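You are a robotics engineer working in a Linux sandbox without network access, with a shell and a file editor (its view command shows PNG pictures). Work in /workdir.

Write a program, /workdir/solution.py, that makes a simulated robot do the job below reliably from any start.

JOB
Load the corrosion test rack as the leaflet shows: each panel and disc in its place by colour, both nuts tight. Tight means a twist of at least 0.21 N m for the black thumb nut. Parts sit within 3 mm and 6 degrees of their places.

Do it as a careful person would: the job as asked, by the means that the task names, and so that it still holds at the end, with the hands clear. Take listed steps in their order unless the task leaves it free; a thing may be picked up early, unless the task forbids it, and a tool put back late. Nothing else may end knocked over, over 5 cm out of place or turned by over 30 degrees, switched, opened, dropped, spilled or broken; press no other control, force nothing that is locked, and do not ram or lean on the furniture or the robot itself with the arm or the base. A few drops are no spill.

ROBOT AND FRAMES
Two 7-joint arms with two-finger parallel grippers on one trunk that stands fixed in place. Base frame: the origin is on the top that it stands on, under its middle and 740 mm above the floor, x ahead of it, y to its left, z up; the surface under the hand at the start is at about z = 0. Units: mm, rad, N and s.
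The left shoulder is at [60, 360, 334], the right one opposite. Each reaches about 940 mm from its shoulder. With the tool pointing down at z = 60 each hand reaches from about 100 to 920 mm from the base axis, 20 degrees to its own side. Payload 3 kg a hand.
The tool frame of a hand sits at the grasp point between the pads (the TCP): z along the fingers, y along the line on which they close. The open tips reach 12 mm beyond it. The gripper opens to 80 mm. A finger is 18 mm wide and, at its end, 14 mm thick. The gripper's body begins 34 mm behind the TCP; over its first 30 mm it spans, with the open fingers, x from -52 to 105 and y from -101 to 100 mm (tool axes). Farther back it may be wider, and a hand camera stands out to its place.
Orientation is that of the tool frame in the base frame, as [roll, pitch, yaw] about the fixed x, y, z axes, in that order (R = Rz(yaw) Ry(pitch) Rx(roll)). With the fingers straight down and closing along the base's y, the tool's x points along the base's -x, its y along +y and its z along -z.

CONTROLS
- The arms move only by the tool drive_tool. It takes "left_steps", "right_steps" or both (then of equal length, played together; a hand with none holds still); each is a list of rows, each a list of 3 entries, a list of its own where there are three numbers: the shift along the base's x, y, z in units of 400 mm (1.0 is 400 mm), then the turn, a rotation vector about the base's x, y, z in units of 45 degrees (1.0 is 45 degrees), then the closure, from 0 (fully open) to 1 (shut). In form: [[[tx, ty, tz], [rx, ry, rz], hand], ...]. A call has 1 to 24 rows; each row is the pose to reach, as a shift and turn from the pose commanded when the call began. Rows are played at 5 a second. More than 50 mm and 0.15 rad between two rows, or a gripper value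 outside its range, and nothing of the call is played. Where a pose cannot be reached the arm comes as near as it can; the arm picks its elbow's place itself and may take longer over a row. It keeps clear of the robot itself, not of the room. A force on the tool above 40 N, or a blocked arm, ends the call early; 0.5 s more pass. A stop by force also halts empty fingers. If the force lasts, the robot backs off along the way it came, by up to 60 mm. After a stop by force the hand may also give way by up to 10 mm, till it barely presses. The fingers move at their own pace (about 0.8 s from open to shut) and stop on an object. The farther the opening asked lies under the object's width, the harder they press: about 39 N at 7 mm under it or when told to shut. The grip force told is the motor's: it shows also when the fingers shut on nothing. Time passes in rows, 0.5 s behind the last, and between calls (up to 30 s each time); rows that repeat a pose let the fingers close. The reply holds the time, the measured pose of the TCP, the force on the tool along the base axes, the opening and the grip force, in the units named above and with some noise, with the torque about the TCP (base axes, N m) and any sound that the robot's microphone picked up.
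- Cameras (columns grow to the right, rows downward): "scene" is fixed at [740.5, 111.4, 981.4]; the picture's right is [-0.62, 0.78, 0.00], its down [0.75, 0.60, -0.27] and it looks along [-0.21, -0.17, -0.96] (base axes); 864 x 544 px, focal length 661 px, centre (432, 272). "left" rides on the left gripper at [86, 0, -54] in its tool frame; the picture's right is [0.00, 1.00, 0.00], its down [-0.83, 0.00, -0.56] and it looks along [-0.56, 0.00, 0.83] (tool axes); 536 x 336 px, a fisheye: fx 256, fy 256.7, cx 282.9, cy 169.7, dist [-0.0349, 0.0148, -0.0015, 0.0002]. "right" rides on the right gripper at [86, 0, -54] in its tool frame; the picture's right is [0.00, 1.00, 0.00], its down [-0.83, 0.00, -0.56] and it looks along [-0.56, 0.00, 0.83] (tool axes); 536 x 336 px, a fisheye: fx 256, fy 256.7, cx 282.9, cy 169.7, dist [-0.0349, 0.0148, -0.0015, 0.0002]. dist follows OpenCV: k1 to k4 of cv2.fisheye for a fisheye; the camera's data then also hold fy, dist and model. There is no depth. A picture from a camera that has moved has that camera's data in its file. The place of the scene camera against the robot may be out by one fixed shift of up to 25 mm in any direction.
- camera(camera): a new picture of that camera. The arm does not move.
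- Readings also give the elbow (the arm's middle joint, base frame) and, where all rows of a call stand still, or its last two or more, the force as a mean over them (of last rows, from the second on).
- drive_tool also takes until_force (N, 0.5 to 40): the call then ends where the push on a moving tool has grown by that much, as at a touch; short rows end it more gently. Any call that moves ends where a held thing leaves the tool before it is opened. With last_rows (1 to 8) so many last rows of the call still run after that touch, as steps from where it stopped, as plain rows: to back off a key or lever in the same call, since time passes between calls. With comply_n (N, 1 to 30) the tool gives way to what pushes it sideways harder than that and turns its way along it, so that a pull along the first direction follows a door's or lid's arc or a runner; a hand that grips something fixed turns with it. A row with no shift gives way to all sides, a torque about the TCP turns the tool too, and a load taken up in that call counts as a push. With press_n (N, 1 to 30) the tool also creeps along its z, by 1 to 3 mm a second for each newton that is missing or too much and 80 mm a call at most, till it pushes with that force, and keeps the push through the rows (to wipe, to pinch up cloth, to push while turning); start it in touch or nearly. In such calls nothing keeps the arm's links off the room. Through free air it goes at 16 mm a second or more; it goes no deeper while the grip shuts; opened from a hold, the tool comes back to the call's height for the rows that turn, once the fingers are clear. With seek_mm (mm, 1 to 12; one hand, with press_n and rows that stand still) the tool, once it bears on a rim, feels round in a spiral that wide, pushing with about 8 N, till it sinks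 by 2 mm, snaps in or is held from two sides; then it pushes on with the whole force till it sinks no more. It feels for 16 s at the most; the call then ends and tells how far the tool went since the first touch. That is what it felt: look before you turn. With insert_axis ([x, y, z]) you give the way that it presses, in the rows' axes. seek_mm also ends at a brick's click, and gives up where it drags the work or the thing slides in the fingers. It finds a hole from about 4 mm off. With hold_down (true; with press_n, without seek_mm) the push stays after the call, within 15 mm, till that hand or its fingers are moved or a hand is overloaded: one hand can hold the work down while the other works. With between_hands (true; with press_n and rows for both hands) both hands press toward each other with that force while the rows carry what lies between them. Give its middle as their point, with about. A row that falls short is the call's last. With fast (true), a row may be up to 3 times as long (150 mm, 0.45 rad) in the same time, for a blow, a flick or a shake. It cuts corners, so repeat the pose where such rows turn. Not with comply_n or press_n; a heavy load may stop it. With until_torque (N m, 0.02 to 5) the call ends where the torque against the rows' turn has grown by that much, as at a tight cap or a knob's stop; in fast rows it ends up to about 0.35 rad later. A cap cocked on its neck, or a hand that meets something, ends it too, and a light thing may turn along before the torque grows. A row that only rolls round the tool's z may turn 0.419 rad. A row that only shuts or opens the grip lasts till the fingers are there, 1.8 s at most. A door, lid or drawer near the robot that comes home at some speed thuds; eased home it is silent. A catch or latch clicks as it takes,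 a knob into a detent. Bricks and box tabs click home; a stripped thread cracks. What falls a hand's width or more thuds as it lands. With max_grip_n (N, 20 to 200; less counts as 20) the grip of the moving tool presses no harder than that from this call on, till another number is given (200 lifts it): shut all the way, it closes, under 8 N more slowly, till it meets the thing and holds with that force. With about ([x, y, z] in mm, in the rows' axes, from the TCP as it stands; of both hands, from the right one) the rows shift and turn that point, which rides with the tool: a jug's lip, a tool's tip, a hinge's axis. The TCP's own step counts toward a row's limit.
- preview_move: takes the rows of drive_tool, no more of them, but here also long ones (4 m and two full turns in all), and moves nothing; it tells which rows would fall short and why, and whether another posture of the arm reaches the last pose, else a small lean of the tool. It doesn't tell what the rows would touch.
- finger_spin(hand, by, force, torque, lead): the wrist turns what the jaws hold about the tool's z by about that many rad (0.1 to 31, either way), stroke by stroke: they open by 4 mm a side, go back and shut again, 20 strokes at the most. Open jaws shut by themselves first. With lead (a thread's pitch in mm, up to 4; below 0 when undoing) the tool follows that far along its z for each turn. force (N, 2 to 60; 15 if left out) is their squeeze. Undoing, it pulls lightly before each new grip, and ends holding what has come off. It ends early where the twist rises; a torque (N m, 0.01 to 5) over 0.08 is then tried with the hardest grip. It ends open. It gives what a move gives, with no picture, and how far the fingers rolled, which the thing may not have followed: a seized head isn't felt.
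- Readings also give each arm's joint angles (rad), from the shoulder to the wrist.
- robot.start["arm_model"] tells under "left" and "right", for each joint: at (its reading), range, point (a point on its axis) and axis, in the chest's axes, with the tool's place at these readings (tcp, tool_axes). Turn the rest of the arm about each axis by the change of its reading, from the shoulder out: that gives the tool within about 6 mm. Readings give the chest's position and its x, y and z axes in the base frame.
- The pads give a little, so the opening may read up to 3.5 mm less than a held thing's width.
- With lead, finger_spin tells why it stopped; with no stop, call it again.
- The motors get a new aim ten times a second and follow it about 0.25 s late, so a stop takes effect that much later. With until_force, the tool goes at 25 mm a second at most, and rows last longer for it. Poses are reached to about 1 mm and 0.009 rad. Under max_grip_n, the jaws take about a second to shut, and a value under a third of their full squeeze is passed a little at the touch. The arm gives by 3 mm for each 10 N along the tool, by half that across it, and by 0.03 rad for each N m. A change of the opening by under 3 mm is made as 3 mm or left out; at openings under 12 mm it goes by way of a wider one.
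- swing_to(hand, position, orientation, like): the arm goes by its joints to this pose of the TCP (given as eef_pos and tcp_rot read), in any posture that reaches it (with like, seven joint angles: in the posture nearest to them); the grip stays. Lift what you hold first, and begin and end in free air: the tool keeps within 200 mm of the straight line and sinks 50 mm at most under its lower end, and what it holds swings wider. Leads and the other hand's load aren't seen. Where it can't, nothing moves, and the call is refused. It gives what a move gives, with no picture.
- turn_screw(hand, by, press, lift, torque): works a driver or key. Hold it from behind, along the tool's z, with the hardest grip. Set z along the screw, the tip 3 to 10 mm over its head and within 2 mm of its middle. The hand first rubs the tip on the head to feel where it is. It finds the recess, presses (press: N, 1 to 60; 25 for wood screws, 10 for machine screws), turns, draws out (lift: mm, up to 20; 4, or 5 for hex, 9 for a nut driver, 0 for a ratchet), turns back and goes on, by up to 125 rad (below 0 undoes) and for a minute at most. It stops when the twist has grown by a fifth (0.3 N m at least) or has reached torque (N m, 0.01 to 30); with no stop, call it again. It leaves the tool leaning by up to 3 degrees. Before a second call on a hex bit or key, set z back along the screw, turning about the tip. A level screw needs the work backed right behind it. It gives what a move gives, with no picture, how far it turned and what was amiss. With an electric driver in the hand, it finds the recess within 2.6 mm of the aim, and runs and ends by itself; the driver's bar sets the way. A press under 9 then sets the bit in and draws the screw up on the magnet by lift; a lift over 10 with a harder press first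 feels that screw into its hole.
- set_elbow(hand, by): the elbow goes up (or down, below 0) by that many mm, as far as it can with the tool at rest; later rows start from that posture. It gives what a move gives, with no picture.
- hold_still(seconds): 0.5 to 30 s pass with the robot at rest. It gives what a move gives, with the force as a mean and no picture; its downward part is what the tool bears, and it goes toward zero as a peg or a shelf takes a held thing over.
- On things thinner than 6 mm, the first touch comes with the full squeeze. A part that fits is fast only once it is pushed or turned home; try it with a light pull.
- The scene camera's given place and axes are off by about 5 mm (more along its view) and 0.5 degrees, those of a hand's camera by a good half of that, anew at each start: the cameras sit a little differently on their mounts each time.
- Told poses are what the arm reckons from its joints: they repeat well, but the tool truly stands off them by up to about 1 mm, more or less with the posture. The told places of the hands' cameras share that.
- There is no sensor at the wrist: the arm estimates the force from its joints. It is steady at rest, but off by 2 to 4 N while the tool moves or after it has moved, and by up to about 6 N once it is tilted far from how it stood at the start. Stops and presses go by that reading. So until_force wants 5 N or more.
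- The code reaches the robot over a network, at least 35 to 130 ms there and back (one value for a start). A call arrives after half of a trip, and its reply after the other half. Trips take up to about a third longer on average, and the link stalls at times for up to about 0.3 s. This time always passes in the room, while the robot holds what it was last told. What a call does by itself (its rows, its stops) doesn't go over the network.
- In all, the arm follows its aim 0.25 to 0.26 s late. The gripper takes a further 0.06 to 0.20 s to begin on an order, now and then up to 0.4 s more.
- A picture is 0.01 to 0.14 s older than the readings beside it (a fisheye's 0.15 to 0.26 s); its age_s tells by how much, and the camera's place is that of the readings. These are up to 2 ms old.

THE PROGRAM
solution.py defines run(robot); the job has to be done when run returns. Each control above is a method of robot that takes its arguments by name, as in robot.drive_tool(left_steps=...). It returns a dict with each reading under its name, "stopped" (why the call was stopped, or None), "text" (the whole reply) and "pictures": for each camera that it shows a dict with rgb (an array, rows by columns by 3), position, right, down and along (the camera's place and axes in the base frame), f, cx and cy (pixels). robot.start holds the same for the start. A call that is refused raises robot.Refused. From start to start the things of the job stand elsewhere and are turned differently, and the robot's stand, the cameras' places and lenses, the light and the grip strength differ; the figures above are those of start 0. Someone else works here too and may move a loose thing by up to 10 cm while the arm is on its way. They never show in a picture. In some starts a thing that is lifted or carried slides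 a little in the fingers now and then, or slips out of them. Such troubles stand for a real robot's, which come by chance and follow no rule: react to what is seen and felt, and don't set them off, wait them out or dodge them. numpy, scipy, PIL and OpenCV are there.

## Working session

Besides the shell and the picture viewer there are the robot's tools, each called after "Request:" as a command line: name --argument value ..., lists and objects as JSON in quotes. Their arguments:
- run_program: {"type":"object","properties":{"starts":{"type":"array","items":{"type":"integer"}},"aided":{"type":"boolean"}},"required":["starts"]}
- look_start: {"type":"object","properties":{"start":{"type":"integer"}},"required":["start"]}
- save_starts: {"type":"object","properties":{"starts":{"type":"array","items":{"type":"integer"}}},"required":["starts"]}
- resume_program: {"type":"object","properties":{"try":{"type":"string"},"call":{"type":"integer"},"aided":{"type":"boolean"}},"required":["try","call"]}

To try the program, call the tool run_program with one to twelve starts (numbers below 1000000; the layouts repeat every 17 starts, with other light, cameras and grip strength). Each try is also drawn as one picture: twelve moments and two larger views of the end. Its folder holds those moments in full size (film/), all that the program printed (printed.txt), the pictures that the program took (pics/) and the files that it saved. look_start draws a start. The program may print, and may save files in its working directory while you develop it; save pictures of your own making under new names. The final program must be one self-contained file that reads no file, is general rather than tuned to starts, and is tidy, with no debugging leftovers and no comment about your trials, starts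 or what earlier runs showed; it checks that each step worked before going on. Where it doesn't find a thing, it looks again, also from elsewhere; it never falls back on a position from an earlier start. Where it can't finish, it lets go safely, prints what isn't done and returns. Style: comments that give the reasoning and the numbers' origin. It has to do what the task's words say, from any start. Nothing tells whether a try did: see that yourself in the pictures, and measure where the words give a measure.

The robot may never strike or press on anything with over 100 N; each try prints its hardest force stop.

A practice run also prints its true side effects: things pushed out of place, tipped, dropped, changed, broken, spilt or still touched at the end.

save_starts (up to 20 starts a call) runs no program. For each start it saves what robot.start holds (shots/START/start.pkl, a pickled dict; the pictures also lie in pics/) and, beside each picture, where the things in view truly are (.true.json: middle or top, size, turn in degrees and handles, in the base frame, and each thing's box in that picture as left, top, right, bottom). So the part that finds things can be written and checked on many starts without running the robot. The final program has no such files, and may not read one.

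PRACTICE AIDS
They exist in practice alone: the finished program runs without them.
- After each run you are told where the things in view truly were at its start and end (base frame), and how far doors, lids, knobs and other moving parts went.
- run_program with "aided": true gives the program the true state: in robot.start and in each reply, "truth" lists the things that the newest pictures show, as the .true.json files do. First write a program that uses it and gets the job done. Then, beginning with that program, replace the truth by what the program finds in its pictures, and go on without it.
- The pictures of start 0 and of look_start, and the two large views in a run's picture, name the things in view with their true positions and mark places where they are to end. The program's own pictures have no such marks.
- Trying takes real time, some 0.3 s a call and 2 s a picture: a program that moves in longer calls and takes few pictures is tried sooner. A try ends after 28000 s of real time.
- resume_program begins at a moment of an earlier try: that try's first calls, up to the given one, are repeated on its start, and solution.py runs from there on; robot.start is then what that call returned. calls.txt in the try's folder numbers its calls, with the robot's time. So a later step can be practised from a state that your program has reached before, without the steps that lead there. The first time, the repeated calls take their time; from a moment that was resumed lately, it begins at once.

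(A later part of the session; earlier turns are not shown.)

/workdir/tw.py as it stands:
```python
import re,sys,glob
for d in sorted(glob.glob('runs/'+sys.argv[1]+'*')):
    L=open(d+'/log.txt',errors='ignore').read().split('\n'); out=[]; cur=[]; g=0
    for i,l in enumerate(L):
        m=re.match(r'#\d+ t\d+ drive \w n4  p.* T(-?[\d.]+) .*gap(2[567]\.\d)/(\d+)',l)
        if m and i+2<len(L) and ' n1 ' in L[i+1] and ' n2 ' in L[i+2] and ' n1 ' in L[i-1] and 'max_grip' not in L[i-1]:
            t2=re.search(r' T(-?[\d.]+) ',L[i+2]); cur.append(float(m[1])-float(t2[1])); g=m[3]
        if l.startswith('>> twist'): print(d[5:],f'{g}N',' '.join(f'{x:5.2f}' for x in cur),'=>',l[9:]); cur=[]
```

```bash
cd /workdir && head -12 runs/037_start104/log.txt | cut -c1-220; grep -a '>>' runs/037_start104/log.txt | grep -a -E 'twist|SEATED|PRINT|LOWER' | cut -c1-140; python3 tw.py 037
```

```text
>> t 978.8
#1 camera right
#2 camera left
>> seat black nut on stud 1
#3 t983 drive l n19  p[483.6, -61.0, 119.1] F[-1.1, -2.1, -0.6] T0.05 q[0.3, 0.5, 0.5, 2.0, -0.4, 0.7, -1.0] gap41.6/0  
#4 t985 drive l n6  p[484.2, -61.0, 115.7] F[-0.4, -1.3, -0.2] T0.05 q[0.4, 0.5, 0.4, 2.0, -0.3, 0.7, -0.5] gap41.6/0  
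#5 t986 drive l n1  p[483.9, -61.0, 115.8] F[-1.7, -1.4, 0.8] T0.04 q[0.4, 0.5, 0.4, 2.0, -0.3, 0.7, -0.5] gap26.8/43  
#6 t988 drive l n4  p[483.9, -61.1, 115.8] F[-0.8, -0.9, 1.1] T0.06 q[0.4, 0.5, 0.4, 2.0, -0.3, 0.7, -0.6] gap26.6/43  
#7 t989 drive l n1  p[483.8, -61.1, 115.7] F[-0.2, -0.9, 1.2] T0.06 q[0.4, 0.5, 0.4, 2.0, -0.3, 0.7, -0.6] gap38.5/0  
#8 t990 drive l n2  p[483.8, -61.1, 115.8] F[-0.4, -1.0, 1.3] T0.06 q[0.4, 0.5, 0.4, 2.0, -0.3, 0.7, -0.6] gap38.5/0  
#9 t991 drive l n2  p[483.7, -61.1, 116.2] F[-1.2, -1.2, -0.1] T0.0 q[0.4, 0.5, 0.4, 2.0, -0.3, 0.7, -0.6] gap38.5/0  
#10 t992 drive l n1  p[483.8, -61.1, 116.1] F[0.6, -1.5, 0.0] T0.09 q[0.4, 0.5, 0.4, 2.0, -0.3, 0.7, -0.6] gap26.6/43  
>> twist 0.41
>> SEATED black nut on stud 1 1 [-0.67 -0.76  1.35] [ 0.26 -0.21 -0.  ] 0.65 0.65 True
>> LOWER black nut on stud 2 True
>> twist 0.44
>> SEATED black nut on stud 2 1 [-0.34 -0.72  1.36] [ 0.08 -0.19 -0.  ] 0.65 0.65 True
>> LOWER tube in the socket True
>> SEATED tube in the socket 1 [ 0.19 -0.28  1.61] [-0.39 -0.11 -0.  ] 0.74 0.74 True
>> LOWER funnel on the tube True
>> SEATED funnel on the tube 1 [-0.13  0.32 -2.2 ] [-0.36  0.22 -0.  ] 0.69 0.69 True
>> SEATED red panel in slot 1 2 [ 0.38 -0.9  -0.42] [-1.1   0.63  0.39] 0.75 0.75 True
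>> SEATED white panel in slot 2 2 [-0.37 -0.5   0.84] [-0.24  0.49  0.43] 0.76 0.75 True
>> SEATED blue panel in slot 3 2 [ 0.29 -0.9   0.23] [-0.41  0.29  0.54] 0.66 0.66 True
>> SEATED green panel in slot 4 2 [ 0.37 -0.94 -0.03] [-0.44 -0.05  0.51] 0.62 0.63 True
>> SEATED tube in the socket 2 [-0.12  0.91 -1.96] [ 0.7  -0.43 -0.  ] 0.44 0.45 True
>> SEATED funnel on the tube 2 [ 0.3  -0.08 -1.75] [-1.03  0.06 -0.  ] 0.69 0.69 True
037_start104 43N  0.00  0.41  0.46 => 0.41
037_start104 43N  0.25  0.45  0.44 => 0.44
```

View /workdir/runs/037_start104/film.png

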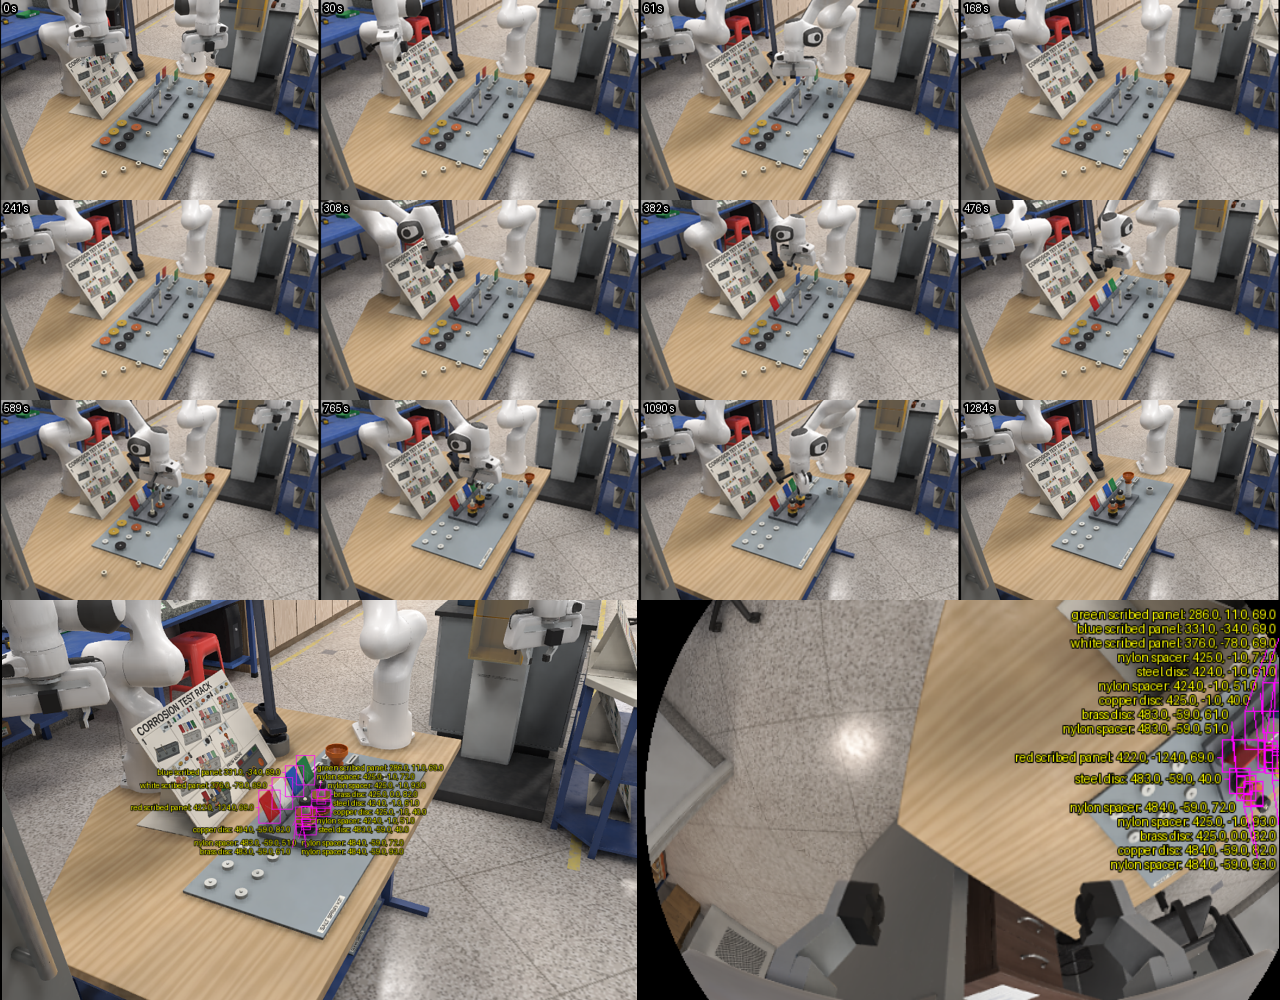

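```bash
cd /workdir && cat src/a_geometry.py src/c_view.py
```

```text
import copy
import itertools
from collections import Counter
from contextlib import suppress
from dataclasses import dataclass
from functools import cached_property
from operator import itemgetter

import cv2
import numpy as np
from scipy.spatial.transform import Rotation

X, Y, Z = np.eye(3)


# ---------------------------------------------------------------- frames

def shift(x=0.0, y=0.0, z=0.0):
    T = np.eye(4)
    T[:3, 3] = x, y, z
    return T


def turn(axis, degrees):
    T = np.eye(4)
    T[:3, :3] = Rotation.from_rotvec(unit(axis) * np.radians(degrees)).as_matrix()
    return T


def raised(T, height):
    return shift(z=height) @ T


def unit(v):
    v = np.asarray(v, float)
    return v / np.maximum(np.linalg.norm(v, axis=-1, keepdims=True), 1e-12)


def inv(T):
    return np.linalg.inv(T)


def apply(T, points):
    return np.asarray(points, float) @ T[:3, :3].T + T[:3, 3]


def nudge(T, twist):
    """T shifted by twist[:3] and turned about its own origin by twist[3:] (base axes)."""
    moved = T.copy()
    moved[:3, :3] = Rotation.from_rotvec(twist[3:]).as_matrix() @ T[:3, :3]
    moved[:3, 3] += twist[:3]
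    return moved


def twist_to(A, B):
    """The twist that nudges A onto B."""
    return np.r_[B[:3, 3] - A[:3, 3], Rotation.from_matrix(B[:3, :3] @ A[:3, :3].T).as_rotvec()]


def angle(a, b):
    return np.degrees(np.arccos(np.clip(unit(a) @ unit(b), -1, 1)))


def heading(v):
    return np.degrees(np.arctan2(v[1], v[0]))


def levelled(T):
    """The pose flat on the table that comes nearest to T."""
    return shift(*T[:2, 3]) @ turn(Z, heading(T[:3, 0]))


def spaced(a, b, step):
    """Points between a and b, about step apart, the ends left out."""
    a, b = np.asarray(a, float), np.asarray(b, float)
    n = max(1, int(round(np.linalg.norm(b - a) / step)))
    return a + (b - a) * ((np.arange(n) + 0.5) / n)[:, None]


# ---------------------------------------------------------------- solids

class Block:
    """A box about its middle; with only_top, just the rim of its top face shows."""

    def __init__(self, size, at=None, only_top=False):
        self.half = np.array(size, float) / 2
        self.at = np.eye(4) if at is None else at
        self.low, self.high = -self.half, self.half
        self.only_top = only_top

    def distance(self, columns):
        q = np.abs(columns) - self.half[:, None]
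        return np.linalg.norm(np.maximum(q, 0), axis=0) + np.minimum(q.max(axis=0), 0)

    def edges(self, eye, step):
        points, tangents = [], []
        for k, sa, sb in itertools.product(range(3), (-1, 1), (-1, 1)):
            start = np.roll([-1, sa, sb], k) * self.half
            end = np.roll([1, sa, sb], k) * self.half
            if self.only_top and min(start[2], end[2]) < 0:
                continue
            line = spaced(start, end, step)
            points.append(line)
            tangents.append(np.tile(np.eye(3)[k], (len(line), 1)))
        return np.vstack(points), np.vstack(tangents)

    def skin(self, step):
        axes = [np.linspace(-h, h, int(np.ceil(2 * h / step)) + 1) for h in self.half]
        grid = np.stack(np.meshgrid(*axes), -1).reshape(-1, 3)
        return grid[self.distance(grid.T) > -1e-6]


class Turned:
    """A solid of revolution about z; outline lists the (radius, z) corners of its section."""

    def __init__(self, outline, at=None):
        self.a = np.array(outline, float)
        self.b = np.roll(self.a, -1, axis=0)
        self.at = np.eye(4) if at is None else at
        r = self.a[:, 0].max()
        self.low = np.array([-r, -r, self.a[:, 1].min()])
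        self.high = np.array([r, r, self.a[:, 1].max()])
        self.faces = [(a, b) for a, b in zip(self.a, self.b) if a[0] > 0 or b[0] > 0]

    def distance(self, columns):
        r, z = np.hypot(*columns[:2]), columns[2]
        nearest, inside = np.full(r.shape, np.inf), np.zeros(r.shape, bool)
        for (r0, z0), (r1, z1) in self.faces:
            dr, dz = r1 - r0, z1 - z0
            t = np.clip(((r - r0) * dr + (z - z0) * dz) / (dr * dr + dz * dz), 0, 1)
            nearest = np.minimum(nearest, np.hypot(r - r0 - t * dr, z - z0 - t * dz))
            if dz:
                inside ^= ((z0 > z) != (z1 > z)) & (r < r0 + (z - z0) * dr / dz)
        return np.where(inside, -nearest, nearest)

    @staticmethod
    def ring(r, z, step):
        n = max(12, int(2 * np.pi * r / step))
        a = np.arange(n) * 2 * np.pi / n
        return (np.c_[r * np.cos(a), r * np.sin(a), np.full(n, z)],
                np.c_[-np.sin(a), np.cos(a), np.zeros(n)])

    def edges(self, eye, step):
        """The rims, and the lines along which the eye's rays graze a face."""
        found = [self.ring(r, z, step) for r, z in self.a if r > 0]
        for (r0, z0), (r1, z1) in self.faces:
            if z0 == z1:
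                continue
            cosine = (r0 + (eye[2] - z0) * (r1 - r0) / (z1 - z0)) / max(np.hypot(*eye[:2]), 1e-6)
            if abs(cosine) >= 1:
                continue
            for side in (-1, 1):
                a = np.arctan2(eye[1], eye[0]) + side * np.arccos(cosine)
                out = np.array([np.cos(a), np.sin(a), 0])
                start, end = r0 * out + z0 * Z, r1 * out + z1 * Z
                line = spaced(start, end, step)
                found.append((line, np.tile(unit(end - start), (len(line), 1))))
        return np.vstack([f[0] for f in found]), np.vstack([f[1] for f in found])

    def skin(self, step):
        return np.vstack([self.ring(r, z, step)[0] for a, b in self.faces for r, z in spaced(a, b, step)])


def pipe(outer, inner, low, high, at=None):
    """A straight pipe by its diameters; a rod where inner is 0."""
    return Turned([(inner / 2, low), (outer / 2, low), (outer / 2, high), (inner / 2, high)], at)


class Thing:
    """Solids that move together. Fits use the edges of those in shown."""

    def __init__(self, name, solids, pose=None, shown=None):
        self.name, self.solids = name, solids
        self.pose = np.eye(4) if pose is None else pose
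        self.shown = solids if shown is None else shown

    @property
    def place(self):
        return self.pose[:3, 3]

    @property
    def axis(self):
        return self.pose[:3, 2]

    def at(self, pose):
        moved = copy.copy(self)
        moved.pose = pose
        return moved

    def distance(self, P, within=30.0):
        return distance([self], P, within)

    def edges(self, eye, step):
        points, tangents = [], []
        for solid in self.shown:
            T = self.pose @ solid.at
            P, D = solid.edges(apply(inv(T), eye), step)
            points.append(apply(T, P))
            tangents.append(D @ T[:3, :3].T)
        return np.vstack(points), np.vstack(tangents)

    def skin(self, step):
        return np.vstack([apply(self.pose @ s.at, s.skin(step)) for s in self.solids])


def distance(things, P, within=30.0):
    """Signed distance of the points from the nearest of the things, capped at within."""
    columns = np.asarray(P, float).reshape(-1, 3).T.copy()
    nearest = np.full(columns.shape[1], float(within))
    low, high = columns.min(1, initial=np.inf) - within, columns.max(1, initial=-np.inf) + within
    for thing in things:
        for solid in thing.solids:
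            T = thing.pose @ solid.at
            R, origin = T[:3, :3], T[:3, 3:]
            middle, span = R @ (solid.low + solid.high) / 2 + T[:3, 3], np.abs(R) @ (solid.high - solid.low) / 2
            if (middle + span > low).all() and (middle - span < high).all():
                near = np.flatnonzero((np.abs(columns - middle[:, None]) < (span + within)[:, None]).all(0))
                if len(near):
                    nearest[near] = np.minimum(nearest[near], solid.distance(R.T @ (columns[:, near] - origin)))
    return nearest.reshape(np.shape(P)[:-1])


# ---------------------------------------------------------------- pictures

# The angle of each colour's chroma (see View.tint), how far that strays, and the least length that counts.
# The wood lies at 51 degrees and a length of 0.33, the metals and the funnel at 0.75 and more.
HUES = {"red": (2, 20, 0.2), "copper": (38, 16, 0.52), "orange": (52, 26, 0.55), "brass": (73, 14, 0.48),
        "green": (145, 35, 0.2), "blue": (-125, 35, 0.2)}


class View:
    """One picture with its camera. The told camera place is corrected by mount, its colours by cast."""

    def __init__(self, picture, mount=None, cast=0.0):
        u, _, vt = np.linalg.svd(np.array([picture[k] for k in ("right", "down", "along")], float).T)
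        self.told = shift(*picture["position"])
        self.told[:3, :3] = u @ vt
        self.pose = self.told if mount is None else self.told @ mount
        self.focal = np.array([picture["f"], picture.get("fy", picture["f"])], float)
        self.centre = np.array([picture["cx"], picture["cy"]], float)
        self.dist = picture["dist"] if picture.get("model") == "fisheye" else None
        self.cast = cast
        self.hand = []      # what shows of the hand that carries the camera
        self.bench = None
        self.rgb = np.asarray(picture["rgb"])
        self.smooth = cv2.GaussianBlur(self.rgb.astype(np.float32), (0, 0), 0.7)
        self.cache = {}

    @property
    def eye(self):
        return self.pose[:3, 3]

    def project(self, P):
        q = (np.asarray(P, float) - self.eye) @ self.pose[:3, :3]
        if self.dist is None:
            return q[..., :2] / np.maximum(q[..., 2:], 1.0) * self.focal + self.centre
        r = np.hypot(q[..., 0], q[..., 1]) + 1e-9
        theta = np.minimum(np.arctan2(r, q[..., 2]), 1.5)
        bent = theta * np.polyval([*self.dist[::-1], 1], theta ** 2)
        return q[..., :2] * (bent / r)[..., None] * self.focal + self.centre

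    def inside(self, uv, border=5):
        """Whether the pixels lie in the picture; a fisheye's goes black beyond about 1.05 rad."""
        size = np.array(self.rgb.shape[1::-1])
        ok = ((uv > border) & (uv < size - 1 - border)).all(-1)
        if self.dist is not None:
            ok &= np.linalg.norm((uv - self.centre) / self.focal, axis=-1) < 1.02
        return ok

    def pixel_size(self, point):
        return np.linalg.norm(point - self.eye) / self.focal[0]

    def sees(self, P, own=(), others=()):
        """Which points are in the picture, hidden neither by their own thing nor by others or the hand.

        These count as 1 mm larger: beside their outlines an edge can't be told from them.
        """
        ok = self.inside(self.project(P))
        Q = P[ok][:, None]
        length = np.linalg.norm(self.eye - Q, axis=2, keepdims=True)
        back = (self.eye - Q) / length
        # Things lie within 180 mm of the point, the fingers 50 to 140 mm from the camera.
        near = np.minimum(np.r_[0.7, 1.5, np.arange(2.5, 180, 2.5)][:, None], length - 25)
        far = np.maximum(length - np.arange(50, 140, 2.5)[:, None], 0.7)
        free = (distance(own, Q + back * near, 0.5) > -0.15).all(1)
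        for things, steps in ((others, near), (self.hand, far)):
            free &= (distance(things, Q + back * steps, 1.5) > np.where(steps[..., 0] < 6, -1, 1)).all(1)
        ok[ok] = free
        return ok

    def outline(self, thing, others=(), spacing=3.0):
        """Visible edge points of a thing, spacing pixels apart, and their normals in the picture."""
        P, D = thing.edges(self.eye, spacing * self.pixel_size(thing.place))
        along = self.project(P + 0.1 * D) - self.project(P)
        # An edge that points at the eye has no direction in the picture.
        ok = np.linalg.norm(along, axis=1) > 0.025 / self.pixel_size(thing.place)
        ok[ok] = self.sees(P[ok], [thing], others)
        return P[ok], unit(along[ok])[:, ::-1] * [1, -1]

    def silhouette(self, part, others=()):
        """Visible points that show within a part's outline, such that show just beyond it, and its size in pixels."""
        rim, ray = part.rim(), unit(part.place - self.eye)
        uv = self.project(rim).astype(np.float32)
        hull = cv2.convexHull(uv, returnPoints=False)[:, 0]
        corners = rim[np.r_[hull, hull[0]]]
        way = np.r_[0, np.cumsum(np.linalg.norm(np.cross(np.diff(corners, axis=0), ray), axis=1))]
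        P = np.array([np.interp(np.arange(32) * way[-1] / 32, way, c) for c in corners.T]).T
        middle = P.mean(0)
        out = unit(np.cross(np.roll(P, 1, 0) - np.roll(P, -1, 0), ray))
        out *= np.sign((out * (P - middle)).sum()) * 2.5 * max(1.0, self.pixel_size(middle))
        P = np.vstack([middle + 0.55 * (P - middle), middle + 0.85 * (P - middle), P + out])
        seen = self.sees(P, others=others) if others else np.ones(96, bool)
        return P[:64][seen[:64]], P[64:][seen[64:]], np.sqrt(cv2.contourArea(uv[hull]))

    def hull(self, P):
        """1 within the convex hull of the points, whose sides are curved in a fisheye's picture."""
        mask = np.zeros(self.rgb.shape[:2], np.uint8)
        rays = (unit(P - self.eye) @ self.pose[:3, :3]).astype(np.float32)
        P, rays = P[rays[:, 2] > 0.2], rays[rays[:, 2] > 0.2]
        if len(P) > 2:
            corners = P[cv2.convexHull(rays[:, :2] / rays[:, 2:], returnPoints=False)[:, 0]]
            sides = np.linspace(corners, np.roll(corners, -1, 0), 30, axis=1).reshape(-1, 3)
            cv2.fillPoly(mask, [self.project(sides).astype(np.int32)], 1)
        return mask

    def masks(self):
        """1 where the picture shows the scene and not the hand; 1 where it shows the table and not the room."""
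        if "masks" not in self.cache:
            def without(mask, things):
                for thing in things:
                    for solid in thing.solids:
                        mask = mask > self.hull(apply(thing.pose @ solid.at, solid.skin(12)))
                return cv2.erode(mask.astype(np.uint8), np.ones((5, 5)))

            scene = without(self.inside(np.dstack(np.meshgrid(*map(np.arange, self.rgb.shape[1::-1])))), self.hand)
            table = without(self.hull(self.bench.table_top(20).reshape(-1, 3)), self.bench.walls)
            self.cache["masks"] = scene, scene & table
        return self.cache["masks"]

    def chroma(self):
        """For each pixel the log ratios of red to green and of green to blue, which shade leaves as they are."""
        logs = np.log(self.smooth + 8)
        return logs[..., :2] - logs[..., 1:]

    def tint(self, colour):
        """Two values of 0 to 1 for each pixel: how much it has that colour, and whether it can tell at all.

        Chroma counts from the mat's, which takes out the camera's cast. Its mean, the warmth, is
        0.22 for the wood, 0.1 for the spacers and 0.05 for what else is white, grey or black.
        """
        if colour not in self.cache:
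            def above(value, limit, blur):
                return np.clip((value - limit) / blur + 0.5, 0, 1)

            rg, gb = np.moveaxis(self.chroma() - self.cast, -1, 0)
            scene, table = self.masks()
            if colour in HUES:
                hue, spread, least = HUES[colour]
                off = np.abs((np.degrees(np.arctan2(gb, rg)) - hue + 180) % 360 - 180)
                tint = above(spread, off, 8) * above(np.hypot(rg, gb), least, 0.1)
            else:
                green = np.ascontiguousarray(self.rgb[..., 1])
                light = np.log((self.smooth[..., 1] + 8) / (cv2.medianBlur(green, 121) + 8.0))
                warmth = cv2.GaussianBlur((rg + gb) / 2, (0, 0), 0.8)
                plain = above(0.16, np.abs(warmth), 0.04) * above(0.14, np.abs(rg - gb), 0.06)
                pale, dark = above(warmth, 0.028, 0.02) * above(light, -0.5, 0.2), above(-0.38, light, 0.15)
                # Where the mat borders on something warm, blurred pixels pass through white.
                near = np.ones((7, 7))
                pale *= np.maximum(above(cv2.erode(warmth, near), 0.028, 0.02), above(0.17, cv2.dilate(warmth, near), 0.03))
                # Where they mirror a lamp, black plastic turns grey and steel even pale.
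                sheen = pale * table * (above(-0.2, light, 0.1) if colour == "black" else 1)
                tint = plain * (pale if colour == "white" else np.maximum(dark, sheen))
            # The floor, the leaflet and the robot are white, too.
            telling = table if colour == "white" else scene
            self.cache[colour] = np.dstack([tint * telling, telling]).astype(np.float32)
        return self.cache[colour]

    def tensor(self, blur):
        """Colour gradients as a structure tensor (xx, xy, yy), relative to the local brightness."""
        if blur not in self.cache:
            image = cv2.GaussianBlur(np.sqrt(self.rgb.astype(np.float32) + 8) * 24, (0, 0), blur)
            gx, gy = (cv2.Sobel(image, -1, *d, ksize=3, scale=blur / 8) for d in ((1, 0), (0, 1)))
            self.cache[blur] = np.dstack([(gx * gx).sum(2), (gx * gy).sum(2), (gy * gy).sum(2)])
        return self.cache[blur]

    def support(self, P, normals, blur=1.0):
        """0 to 1 for each point: how clearly the picture has an edge of that direction there."""
        xx, xy, yy = np.moveaxis(sample(self.tensor(blur), self.project(P)), -1, 0)
        nx, ny = normals[..., 0], normals[..., 1]
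        across = np.maximum(xx * nx * nx + 2 * xy * nx * ny + yy * ny * ny, 0)
        clear = np.maximum(np.sqrt(across) - np.sqrt(np.maximum(xx + yy - across, 0)), 0)
        return clear / (clear + 5.0)

    def offsets(self, P, normals, reach):
        """How far along each normal the picture's edge lies, in pixels, and how strong it is."""
        s = np.arange(-reach - 1.0, reach + 1.01, 0.25)
        line = self.project(P)[:, None] + s[:, None] * normals[:, None]
        beside = (normals[:, ::-1] * [1, -1])[:, None]
        profile = sum(sample(self.smooth, line + k * beside, cv2.INTER_CUBIC) for k in (-1, 0, 1)) / 3
        slope, s = np.linalg.norm(profile[:, 4:] - profile[:, :-4], axis=2), s[2:-2]
        a, b, c = slope[:, :-2], slope[:, 1:-1], slope[:, 2:]
        # Of several peaks the strong and near one is meant.
        merit = np.where((b >= a) & (b > c), b, 0) * np.exp(-0.5 * (s[1:-1] / reach) ** 2)
        pick = np.arange(len(P)), merit.argmax(1)
        a, b, c = a[pick], b[pick], c[pick]
        fine = np.clip(0.125 * (a - c) / np.minimum(a - 2 * b + c, -1e-6), -0.25, 0.25)
        return s[1:-1][pick[1]] + fine, np.where(merit[pick] > 0, b, 0)

    def evidence(self, P, normals, origin, reach):
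        """Normal equations (H, g) for the twist about origin that puts the points on their edges."""
        if len(P) < 6:
            return np.zeros((6, 6)), np.zeros(6)
        miss, strength = self.offsets(P, normals, reach)
        uv = self.project(P)
        pull = np.stack([((self.project(P + 0.05 * e) - uv) * normals).sum(1) / 0.05 for e in (X, Y, Z)], 1)
        J = np.hstack([pull, np.cross(P - origin, pull)])
        # Camera grain makes slopes of about 4 grey levels. Neighbours share their errors,
        # so a point counts as good to 1 px only; those far off the rest count less (Cauchy).
        weight = strength ** 2 / (strength ** 2 + 12.0 ** 2) / (1 + (miss / (0.35 * reach)) ** 2)
        return (J.T * weight) @ J, J.T @ (weight * miss)


def sample(image, uv, how=cv2.INTER_LINEAR):
    flat = uv.reshape(-1, 2).astype(np.float32)
    rows = np.pad(flat, ((0, 512 - len(flat) % 512), (0, 0))).reshape(-1, 512, 2)
    values = cv2.remap(image, rows, None, how)
    return values.reshape(-1, *image.shape[2:])[:len(flat)].reshape(uv.shape[:-1] + image.shape[2:])
```

```bash
cd /workdir && cat src/d_fit.py src/e_find.py
```

```text
# ---------------------------------------------------------------- fitting shapes to pictures

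def prior(frame, shifts, degrees):
    """The information matrix of a pose known to these tolerances along and about frame's axes."""
    R = np.kron(np.eye(2), frame[:3, :3])
    return R @ np.diag(1 / np.r_[shifts, np.radians(degrees)] ** 2) @ R.T


def fit(thing, views, known, others=(), reaches=(3, 3, 2, 2, 1.5, 1.5)):
    """The thing moved onto its edges in the views, held to its present pose by known."""
    around = thing.pose
    if isinstance(thing.solids[0], Turned):
        # No picture shows how a round thing is turned about its axis, so that stays as it is.
        known = known + prior(around, [np.inf] * 3, (np.inf, np.inf, 0.05))
    for n, reach in enumerate(reaches):
        if n % 3 == 0:
            outlines = [view.outline(thing, others) for view in views]
            outlines = [(apply(inv(thing.pose), P), normals) for P, normals in outlines]
        H, g = known.copy(), known @ twist_to(thing.pose, around)
        for view, (P, normals) in zip(views, outlines):
            dH, dg = view.evidence(apply(thing.pose, P), normals, thing.place, reach)
            H, g = H + dH, g + dg
        thing = thing.at(nudge(thing.pose, np.linalg.solve(H, g)))
    return thing


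def slide(thing, views, shifts, others=(), slack=0.0):
    """The thing at that of the shifts where the views support its edges best, and that support.

    Edges count that lie about slack (mm) off.
    """
    total, count = np.zeros(len(shifts)), 0
    for view in views:
        blur = min((1.0, 1.6, 2.5, 4.0), key=lambda b: abs(b - slack / view.pixel_size(thing.place)))
        P, normals = view.outline(thing, others, spacing=3.0 * blur)
        keep = slice(None, None, 1 + len(P) // 250)
        P, normals = P[keep], normals[keep]
        if len(P):
            total += view.support(P + shifts[:, None], normals, blur).sum(1)
            count += len(P)
    best = total.argmax()
    return thing.at(shift(*shifts[best]) @ thing.pose), total[best] / (count + 8)


def cover(part, views, shifts, others=()):
    """The part at that of the shifts where it covers its colour best, and how well.

    That is the share of its silhouette that has the colour, less the share of what lies just round it.
    """
    sums = np.zeros((2, len(shifts), 2))
    for view in views:
        *zones, size = view.silhouette(part, others)
        for total, P in zip(sums, zones):
            total += size * sample(view.tint(part.colour), view.project(P + shifts[:, None])).sum(1)
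    # The constants stand for a third of a small silhouette, so that a mere glimpse proves nothing.
    within, beyond = sums[..., 0] / (sums[..., 1] + [[300], [150]])
    best = (within - beyond).argmax()
    return part.at(shift(*shifts[best]) @ part.pose), within[best] - beyond[best]


def grid(reach, step, heights=(0,)):
    side = np.arange(-np.floor(reach / step), np.floor(reach / step) + 1) * step
    return np.array(list(itertools.product(side, side, heights)), float)


def agreement(thing, views, others=()):
    return slide(thing, views, np.zeros((1, 3)), others)[1]


def calibrate(rack, views, others=()):
    """The camera's true seat on the hand (as a correction to the told one), and the rack.

    The views show the rack from different sides, so an error of the seat moves it differently
    in each. The task gives that error as about 3 mm and 0.3 degrees; twice that is allowed.
    """
    mount = np.eye(4)
    level = prior(np.eye(4), (50, 50, 1.0), (0.1, 0.1, 20))
    seat = prior(np.eye(4), (6, 6, 6), (0.6, 0.6, 0.6))
    # Each told pose is off by some tenths of a millimetre of its own, which caps a view's weight.
    wobble = inv(prior(np.eye(4), (0.3, 0.3, 0.3), (0.06, 0.06, 0.06)))
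    flat = levelled(rack.pose)
    for n in range(2):
        seen = []
        for view in views:
            view.pose = view.told @ mount
            near = slide(rack, [view], grid(9, 1.5, (-4, 0, 4)), others)[0] if n == 0 else rack
            near = fit(near, [view], prior(np.eye(4), (5, 5, 5), (1, 1, 2)), others)
            P, normals = view.outline(near, others)
            seen.append((near.pose, view.evidence(P, normals, near.place, 1.5)[0]))
        H, g = np.zeros((12, 12)), np.zeros(12)
        H[:6, :6], g[:6] = level, level @ twist_to(rack.pose, flat)
        H[6:, 6:], g[6:] = seat, seat @ twist_to(mount, np.eye(4))
        for view, (pose, weight) in zip(views, seen):
            weight = inv(inv(weight + 1e-6 * np.eye(6)) + wobble)
            # A camera truly moved by a twist shows the rack moved by the opposite one.
            effect = [twist_to(rack.pose, view.pose @ nudge(np.eye(4), -1e-4 * e) @ inv(view.pose) @ rack.pose) / 1e-4
                      for e in np.eye(6)]
            J = np.hstack([np.eye(6), np.array(effect).T])
            H, g = H + J.T @ weight @ J, g + J.T @ weight @ twist_to(rack.pose, pose)
        step = np.linalg.solve(H, g)
        rack, mount = rack.at(nudge(rack.pose, step[:6])), mount @ nudge(np.eye(4), step[6:])
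    for view in views:
        view.pose = view.told @ mount
    return mount, rack


# ---------------------------------------------------------------- finding things

CELL = 4.0
# A part that is there has a likeness of about 0.5 to 0.8, an empty place one below 0.25.
SURE, SEEN, LIKELY = 0.55, 0.35, 0.2
# The rack's edges have a support of 0.45 to 0.7, less once it is loaded; a rack that has moved one of 0.2.
RACK_SURE, RACK_SEEN = 0.38, 0.3
score = itemgetter(1)


class Bench:
    """What is known to stand on the table."""

    def __init__(self, mat, shoulders):
        self.mat, self.table, self.fences = mat, make_table(), make_fences()
        self.walls = [make_leaflet(), make_robot(shoulders)]
        self.lay_out(mat.pose)
        self.rack = make_rack().at(mat.pose)
        self.holders = []
        self.loose = []     # parts still to be fitted
        self.fitted = []    # parts on the rack, in its frame

    def lay_out(self, pose):
        """Put the mat at this pose, and with it all that is reckoned from the mat."""
        self.mat.pose = self.table.pose = self.fences.pose = self.walls[0].pose = pose

    def add(self, part):
        """List a loose part, and what it stands in; that may have been listed before."""
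        self.loose.insert(0, part)
        for holder in part.holders():
            self.holders = [old for old in self.holders if np.linalg.norm(old.place - holder.place) > 15] + [holder]

    def parts(self):
        return self.loose + [part.at(self.rack.pose @ part.pose) for part in self.fitted]

    def things(self, but=None):
        fixed = [self.table, self.mat, self.rack, *self.walls]
        return fixed + self.holders + [part for part in self.parts() if part is not but]

    def top(self):
        """The height of the tallest thing that the hands pass over."""
        return max([STUD_TOP] + [part.rim()[:, 2].max() for part in self.parts()])

    def floor(self, P):
        """The height of the top under each point: the table, the mat or the rack's plate."""
        def over(thing, size):
            return (np.abs(apply(inv(thing.pose), P)[..., :2]) < size / 2).all(-1)

        return np.where(over(self.rack, PLATE_SIZE), PLATE_TOP, np.where(over(self.mat, MAT_SIZE), MAT_TOP, 0.0))

    def table_top(self, cell, low=TABLE_LOW, high=TABLE_HIGH):
        """A grid of points on the table between two corners, which are given in the mat's frame."""
        u, v = np.meshgrid(*(np.arange(a, b + 1, cell) for a, b in zip(low, high)))
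        return apply(self.mat.pose, np.dstack([u, v, 0 * u]))

    def ground(self, middle=None, radius=2000.0):
        """A grid of points on the tops, and which of them lie in the open within radius of middle."""
        middle = self.within(self.mat.place if middle is None else middle, 0)
        local = apply(inv(self.mat.pose), middle)[:2]
        P = self.table_top(CELL, *np.clip([local - radius - 60, local + radius + 60], TABLE_LOW, TABLE_HIGH))
        P[..., 2] = self.floor(P)
        return P, (np.linalg.norm((P - middle)[..., :2], axis=-1) < radius) & (distance(self.walls, P + 8 * Z) > 4)

    def within(self, place, margin, low=TABLE_LOW, high=TABLE_HIGH):
        """The nearest place of that height which lies margin inside two corners, given in the mat's frame."""
        local = apply(inv(self.mat.pose), place)
        local[:2] = np.clip(local[:2], np.add(low, margin), np.subtract(high, margin))
        return apply(self.mat.pose, local)

    def cast(self, views):
        """The chroma of the mat, most of which lies bare, in these views of one camera."""
        P = apply(self.mat.pose, list(itertools.product(range(-130, 131, 12), range(-325, 326, 12), [MAT_TOP + 1])))
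        return np.median(np.vstack([sample(view.chroma(), view.project(P[view.sees(P, others=[self.rack])]))
                                    for view in views]), axis=0)


def find_mat(views):
    """The mat, to about 20 mm: the rectangle round which the pictures turn from its blue to the wood's brown."""
    cell = 5.0
    xs, ys = np.arange(-200, 1200, cell), np.arange(-900, 900, cell)
    ground = np.stack([*np.meshgrid(xs, ys), np.full((len(ys), len(xs)), MAT_TOP)], -1)
    warming = np.zeros((2, len(ys), len(xs)), np.float32)
    for view in views:
        uv = view.project(ground)
        red, _, blue = np.moveaxis(np.log(sample(view.smooth, uv) + 8), -1, 0)
        warmth = cv2.GaussianBlur(red - blue, (0, 0), 1.5)
        slope = np.array([cv2.Sobel(warmth, -1, *d, scale=1 / 8) for d in ((1, 0), (0, 1))])
        slope *= cv2.erode(view.inside(uv).astype(np.uint8), np.ones((7, 7)))
        warming += slope / (np.hypot(*slope) + 0.05)
    rim, _ = make_mat().edges(Z, cell)
    outward = np.sign(rim) * (np.abs(rim) > np.r_[MAT_SIZE / 2 - 0.01, np.inf])
    found = []
    for yaw in range(-90, 90, 2):
        cells = np.round(apply(turn(Z, yaw), rim)[:, 1::-1] / cell).astype(int) + 80
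        kernels = np.zeros((2, 161, 161), np.float32)
        kernels[:, cells[:, 0], cells[:, 1]] = apply(turn(Z, yaw), outward)[:, :2].T
        score = sum(cv2.filter2D(w, -1, k, borderType=cv2.BORDER_CONSTANT) for w, k in zip(warming, kernels))
        row, column = np.unravel_index(score.argmax(), score.shape)
        found.append((score.max(), xs[column], ys[row], yaw))
    _, x, y, yaw = max(found)
    return make_mat().at(shift(x, y) @ turn(Z, yaw))


def find_flat(thing, views, reach, degrees, others=()):
    """The mat or the rack within reach (mm) and degrees of where it was thought, and how well the views bear it out."""
    tries = [slide(thing.at(thing.pose @ turn(Z, yaw)), views, grid(reach, 3), others, slack=2.5)
             for yaw in np.arange(-degrees, degrees + 1, 1.5)]
    thing = fit(max(tries, key=score)[0], views, prior(np.eye(4), (5, 5, 0.7), (0.15, 0.15, 2)), others)
    return thing.at(levelled(thing.pose)), agreement(thing, views, others)


def best(options, count=None):
    """Of pairs of an option and its score, the options that score highest."""
    return [option for option, _ in sorted(options, key=score, reverse=True)[:count]]


def best_views(views, place, count=5):
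    """The views that show a place most closely."""
    showing = [view for view in views if view.sees(place[None])[0]]
    return sorted(showing, key=lambda view: view.pixel_size(place))[:count]


def likeness(part, views, others):
    """0 to 1: how well the views bear out the part's edges and its colour, whose cover is 0.5 to 0.95 if it is there."""
    return agreement(part, views, others) * np.clip(cover(part, views, np.zeros((1, 3)), others)[1] / 0.4 - 0.25, 0, 1)


def rests(kind, colour):
    """The part in each way that it may stand or lie, over the origin of a top at height 0."""
    if kind.holder:
        yield Part(kind, colour, shift(z=-apply(kind.holder.at, kind.holder.low)[2]), held_up=True)
    for tilt in kind.tilts:
        part = Part(kind, colour, turn(Y, tilt))
        yield part.at(raised(part.pose, -part.rim()[:, 2].min()))


def patches(part, views, ground, searched, limit):
    """The places in ground (a grid of points) over which the views show most of the part's colour."""
    rim = part.rim()
    tops = ground + np.percentile(rim[:, 2], 65) * Z
    side = 2 * int(np.linalg.norm(rim[:, :2], axis=1).max() / CELL) + 1
    shows, total = np.zeros((2, *searched.shape), np.float32)
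    for view in views:
        tint, clear = np.moveaxis(sample(view.tint(part.colour), view.project(tops)), -1, 0)
        area = cv2.boxFilter(tint, -1, (side, side), normalize=False)
        weight = cv2.blur(clear, (side, side)) * (400 / np.linalg.norm(tops - view.eye, axis=-1)) ** 3
        # By their roots, so that what all views show counts for more than what only one does.
        shows += weight * np.sqrt(np.maximum(area, 0))
        total += weight
    # Smoothed, so that of the places which take in a whole patch its middle comes first.
    area = cv2.GaussianBlur((CELL * shows / (total + 0.1)) ** 2, (0, 0), max(1, side / 6)) * searched
    least = 0.1 * cv2.contourArea(cv2.convexHull(rim[:, :2].astype(np.float32)))
    for _ in range(limit):
        if area.max() < least:
            break
        place = ground[np.unravel_index(area.argmax(), area.shape)]
        area[np.linalg.norm((ground - place)[..., :2], axis=-1) < 1.3 * part.kind.reach] = 0
        yield place


def settle(part, views, others, loose=False):
    """The part fitted to its edges, and its likeness. Unless loose it keeps to its rest's height and tilt."""
    known = prior(np.eye(4), (6, 6, 6), (12, 12, 12)) if loose else prior(np.eye(4), (6, 6, 0.5), (0.7, 0.7, 12))
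    others = others + part.holders()
    part = fit(part, views, known, others, reaches=(5, 4, 3, 3, 2, 2, 2, 1.5, 1.5))
    return part, likeness(part, views, others)


def lean(part, views, others, floor):
    """The part as it may lean on something over a top at that height, and its likeness.

    All its attitudes are tried, some 6 mm apart at its ends. Silhouettes sort them, then edges do.
    """
    kind, tries = part.kind, []
    step = min(22.5, np.degrees(6 / np.linalg.norm(kind.rim, axis=1).max()))
    for tilt, yaw, spin in itertools.product(np.arange(step, 90 + step if kind.reversible else 180, step),
                                             np.arange(0, 360, step), (0, 90) if kind is PANEL else (0,)):
        trial = Part(kind, part.colour, shift(*part.place[:2]) @ turn(Z, yaw) @ turn(Y, tilt) @ turn(Z, spin))
        trial = trial.at(raised(trial.pose, floor - trial.rim()[:, 2].min()))
        tries.append(cover(trial, views, grid(0.6 * kind.reach, 0.2 * kind.reach, (0, 4, 8))))
    tries = [slide(trial, views, grid(2.5, 1.25, (-2, 0, 2)), others, slack=1.3) for trial in best(tries, 60)]
    part, like = max((settle(trial, views, others, loose=True) for trial in best(tries, 10)), key=score)
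    # A free pose fits any picture a little better than one at rest. Without a known prop it is hard to believe.
    P = part.skin(3)
    propped = distance(others, P[P[:, 2] > P[:, 2].min() + 5]).min(initial=np.inf) < 2.5
    return part, like - (0.05 if propped else 0.15)


def gaping(tube, views):
    """Above 0 if the views bear out that the tube's top is its open end, below 0 if they show the opposite.

    The bore's edge has a support of about 0.6 on an open end, and next to none on a closed one.
    """
    total = 0.0
    for view, side in itertools.product(views, (1, -1)):
        end = tube.pose @ shift(z=side * TUBE.half)
        if angle(view.eye - end[:3, 3], side * tube.axis) < 70:
            bore = Thing("bore", [Turned([(0, 0), (12, 0), (0, 0.1)])], end)
            total += side * (agreement(bore, [view]) - 0.3)
    return total


def roughly(rest, place, views):
    """The part in this rest near a place, to about a millimetre, and how well it covers its colour there.

    Silhouettes lead to it from afar; among those that do nearly as well as the best, edges decide.
    """
    reach = rest.kind.reach
    tries = [cover(rest.at(shift(*place) @ turn(Z, yaw) @ rest.pose), views, grid(reach, reach / 6)) for yaw in rest.headings()]
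    most = max(map(score, tries))
    tries = [slide(part, views, grid(5, 1.25), slack=1.3) for part, share in tries if share > most - 0.15 > 0]
    return max(tries, key=score)[0] if tries else None, most


def find_parts(kind, colour, count, views, bench, *area):
    """The parts in an area (see Bench.ground) that aren't listed yet, each with its likeness, the best first.

    It is count of them that are expected. Only if fewer are sure, it tries such that lean on something.
    """
    ground, searched = bench.ground(*area)
    searched &= distance(bench.parts(), ground + 8 * Z) > 4
    things, likes, covers = bench.things(), {}, {}

    def consider(part, like):
        # It can't lie inside another thing, but a panel may stick in a holder's slot in any way.
        # Lifted off what it rests on, it is at most off by a millimetre.
        solid = [thing for thing in things if thing.name != "holder" or not (part.held_up or kind is PANEL)]
        gaps = distance(solid, part.skin(3) + 1.5 * Z)
        if gaps.min() > -4 and (gaps < -0.8).mean() < 0.1 and apart([*bench.parts(), part])[-1] is part:
            likes[part] = like

    for rest in rests(kind, colour):
        if kind.reversible and rest.tilt > 1 and not area and len(ranked(likes, SURE)) >= count:
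            break
        rough = {}
        for place in patches(rest, views, ground, searched & ((ground[..., 2] == MAT_TOP) | (not rest.held_up)), 4 * count + 16):
            near = best_views(views, place + rest.place)
            part, share = roughly(rest, place, near) if len(near) > 1 else (None, 0)
            if part:
                covers[part] = share
                rough[part] = likeness(part, near, things)
        for part in ranked(rough, 0.05)[:count + 4]:
            # Beside the edge of the mat or the plate it may stand on either top.
            for floor in [MAT_TOP] if rest.held_up else np.unique(bench.floor(part.place + grid(6, 6))):
                start = part.at(raised(part.pose, floor + rest.place[2] - part.place[2]))
                consider(*settle(start, best_views(views, part.place), things))
    # From close by, a part that leans by 35 degrees can still look surely upright.
    sure = [part for part in ranked(likes, SURE) if part.held_up or not area or likes[part] > SURE + 0.1]
    if len(sure) < count:
        for part in apart(sure + ranked(likes, SEEN) + ranked(covers, 0.25))[len(sure):count + 1]:
            consider(*lean(part, best_views(views, part.place), things, bench.floor(part.rim()).min()))
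    return [(part, likes[part]) for part in ranked(likes, LIKELY)]


def ranked(scores, least):
    """The parts that score above least, the best first, one for each place."""
    return apart(sorted((part for part in scores if scores[part] > least), key=scores.get, reverse=True))


def apart(parts):
    """The parts without those that lie at the place of an earlier one."""
    kept = []
    for part in parts:
        if all(np.linalg.norm(part.place - other.place) > 1.8 * min(part.kind.solid.high[1], other.kind.solid.high[1])
               for other in kept if other.colour == part.colour):
            kept.append(part)
    return kept
```

```bash
cd /workdir && awk 'length>120{print FILENAME":"FNR": "length}' src/*.py; python3 -m pyflakes --version 2>&1 | head -1; python3 -m pycodestyle --version 2>&1 | head -1; cat ed.py; cat ends.py
```

```text
src/b_kit.py:191: 121
src/c_view.py:149: 124
src/e_find.py:126: 121
src/e_find.py:211: 128
src/e_find.py:238: 129
src/g_plan.py:62: 128
src/g_plan.py:117: 121
python3.13: No module named pyflakes
python3.13: No module named pycodestyle
A='src/f_arm.py'; K='src/b_kit.py'; F='src/e_find.py'; J='src/h_job.py'; P='src/g_plan.py'; V='src/c_view.py'; G='src/a_geometry.py'; D='src/d_fit.py'
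def sub(path, old, new, count=1):
    s=open(path).read(); assert old in s, (path, old); open(path,'w').write(s.replace(old,new,count))
def between(path, a, b, new):
    s=open(path).read(); i=s.index(a); j=s.index(b,i); open(path,'w').write(s[:i]+new+s[j:])
# ends.py RUNPREFIX [starts]: the last hand picture(s) of each try, for checking the end state
import sys,glob,cv2,numpy as np,os
from tools import *
ims=[]
for d in sorted(glob.glob(f'runs/{sys.argv[1]}_start*'),key=lambda d:int(d.split('start')[1])):
    if len(sys.argv)>2 and d.split('start')[1] not in sys.argv[2:]: continue
    fs=sorted(glob.glob(d+'/p*.pkl'),key=lambda f:int(f.split('/p')[-1][:-4]))
    im=np.ascontiguousarray(pic(fs[-1])['rgb'][::-1,::-1]) if fs else np.ascontiguousarray(cv2.imread(sorted(glob.glob(d+'/pics/*.png'))[-1])[::-1,::-1,::-1])
    im=np.ascontiguousarray(im[50:300,60:460]); cv2.putText(im,d.split('start')[1],(5,18),0,0.6,(255,255,0),2); ims.append(im)
montage(ims,'m.png',min(4,len(ims)),1)
```

```bash
cd /workdir && ls runs/037_start104 | head -20; ls runs/037_start104/film; ls runs/036_start125/pics | head -5; ls runs/036_start125/pics | wc -l; head -3 runs/036_start125/calls.txt; df -h /workdir | tail -1; du -sh runs
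```

```text
calls.txt
film
film.png
log.txt
p001.pkl
p002.pkl
p022.pkl
p025.pkl
p032.pkl
p060.pkl
p063.pkl
p070.pkl
p077.pkl
p083.pkl
p090.pkl
p096.pkl
p099.pkl
p102.pkl
pics
printed.txt
00_0s.png
01_30s.png
02_61s.png
03_168s.png
04_241s.png
05_308s.png
06_382s.png
07_476s.png
08_589s.png
09_765s.png
10_1090s.png
11_1284s.png
000_left.json
000_left.png
000_right.json
000_right.png
000_scene.json
210
1 4.8 s drive_tool
2 5.9 s set_elbow
3 6.0 s preview_move
/dev/vda        252G  5.1G   77G   7% /
3.6G	runs
```

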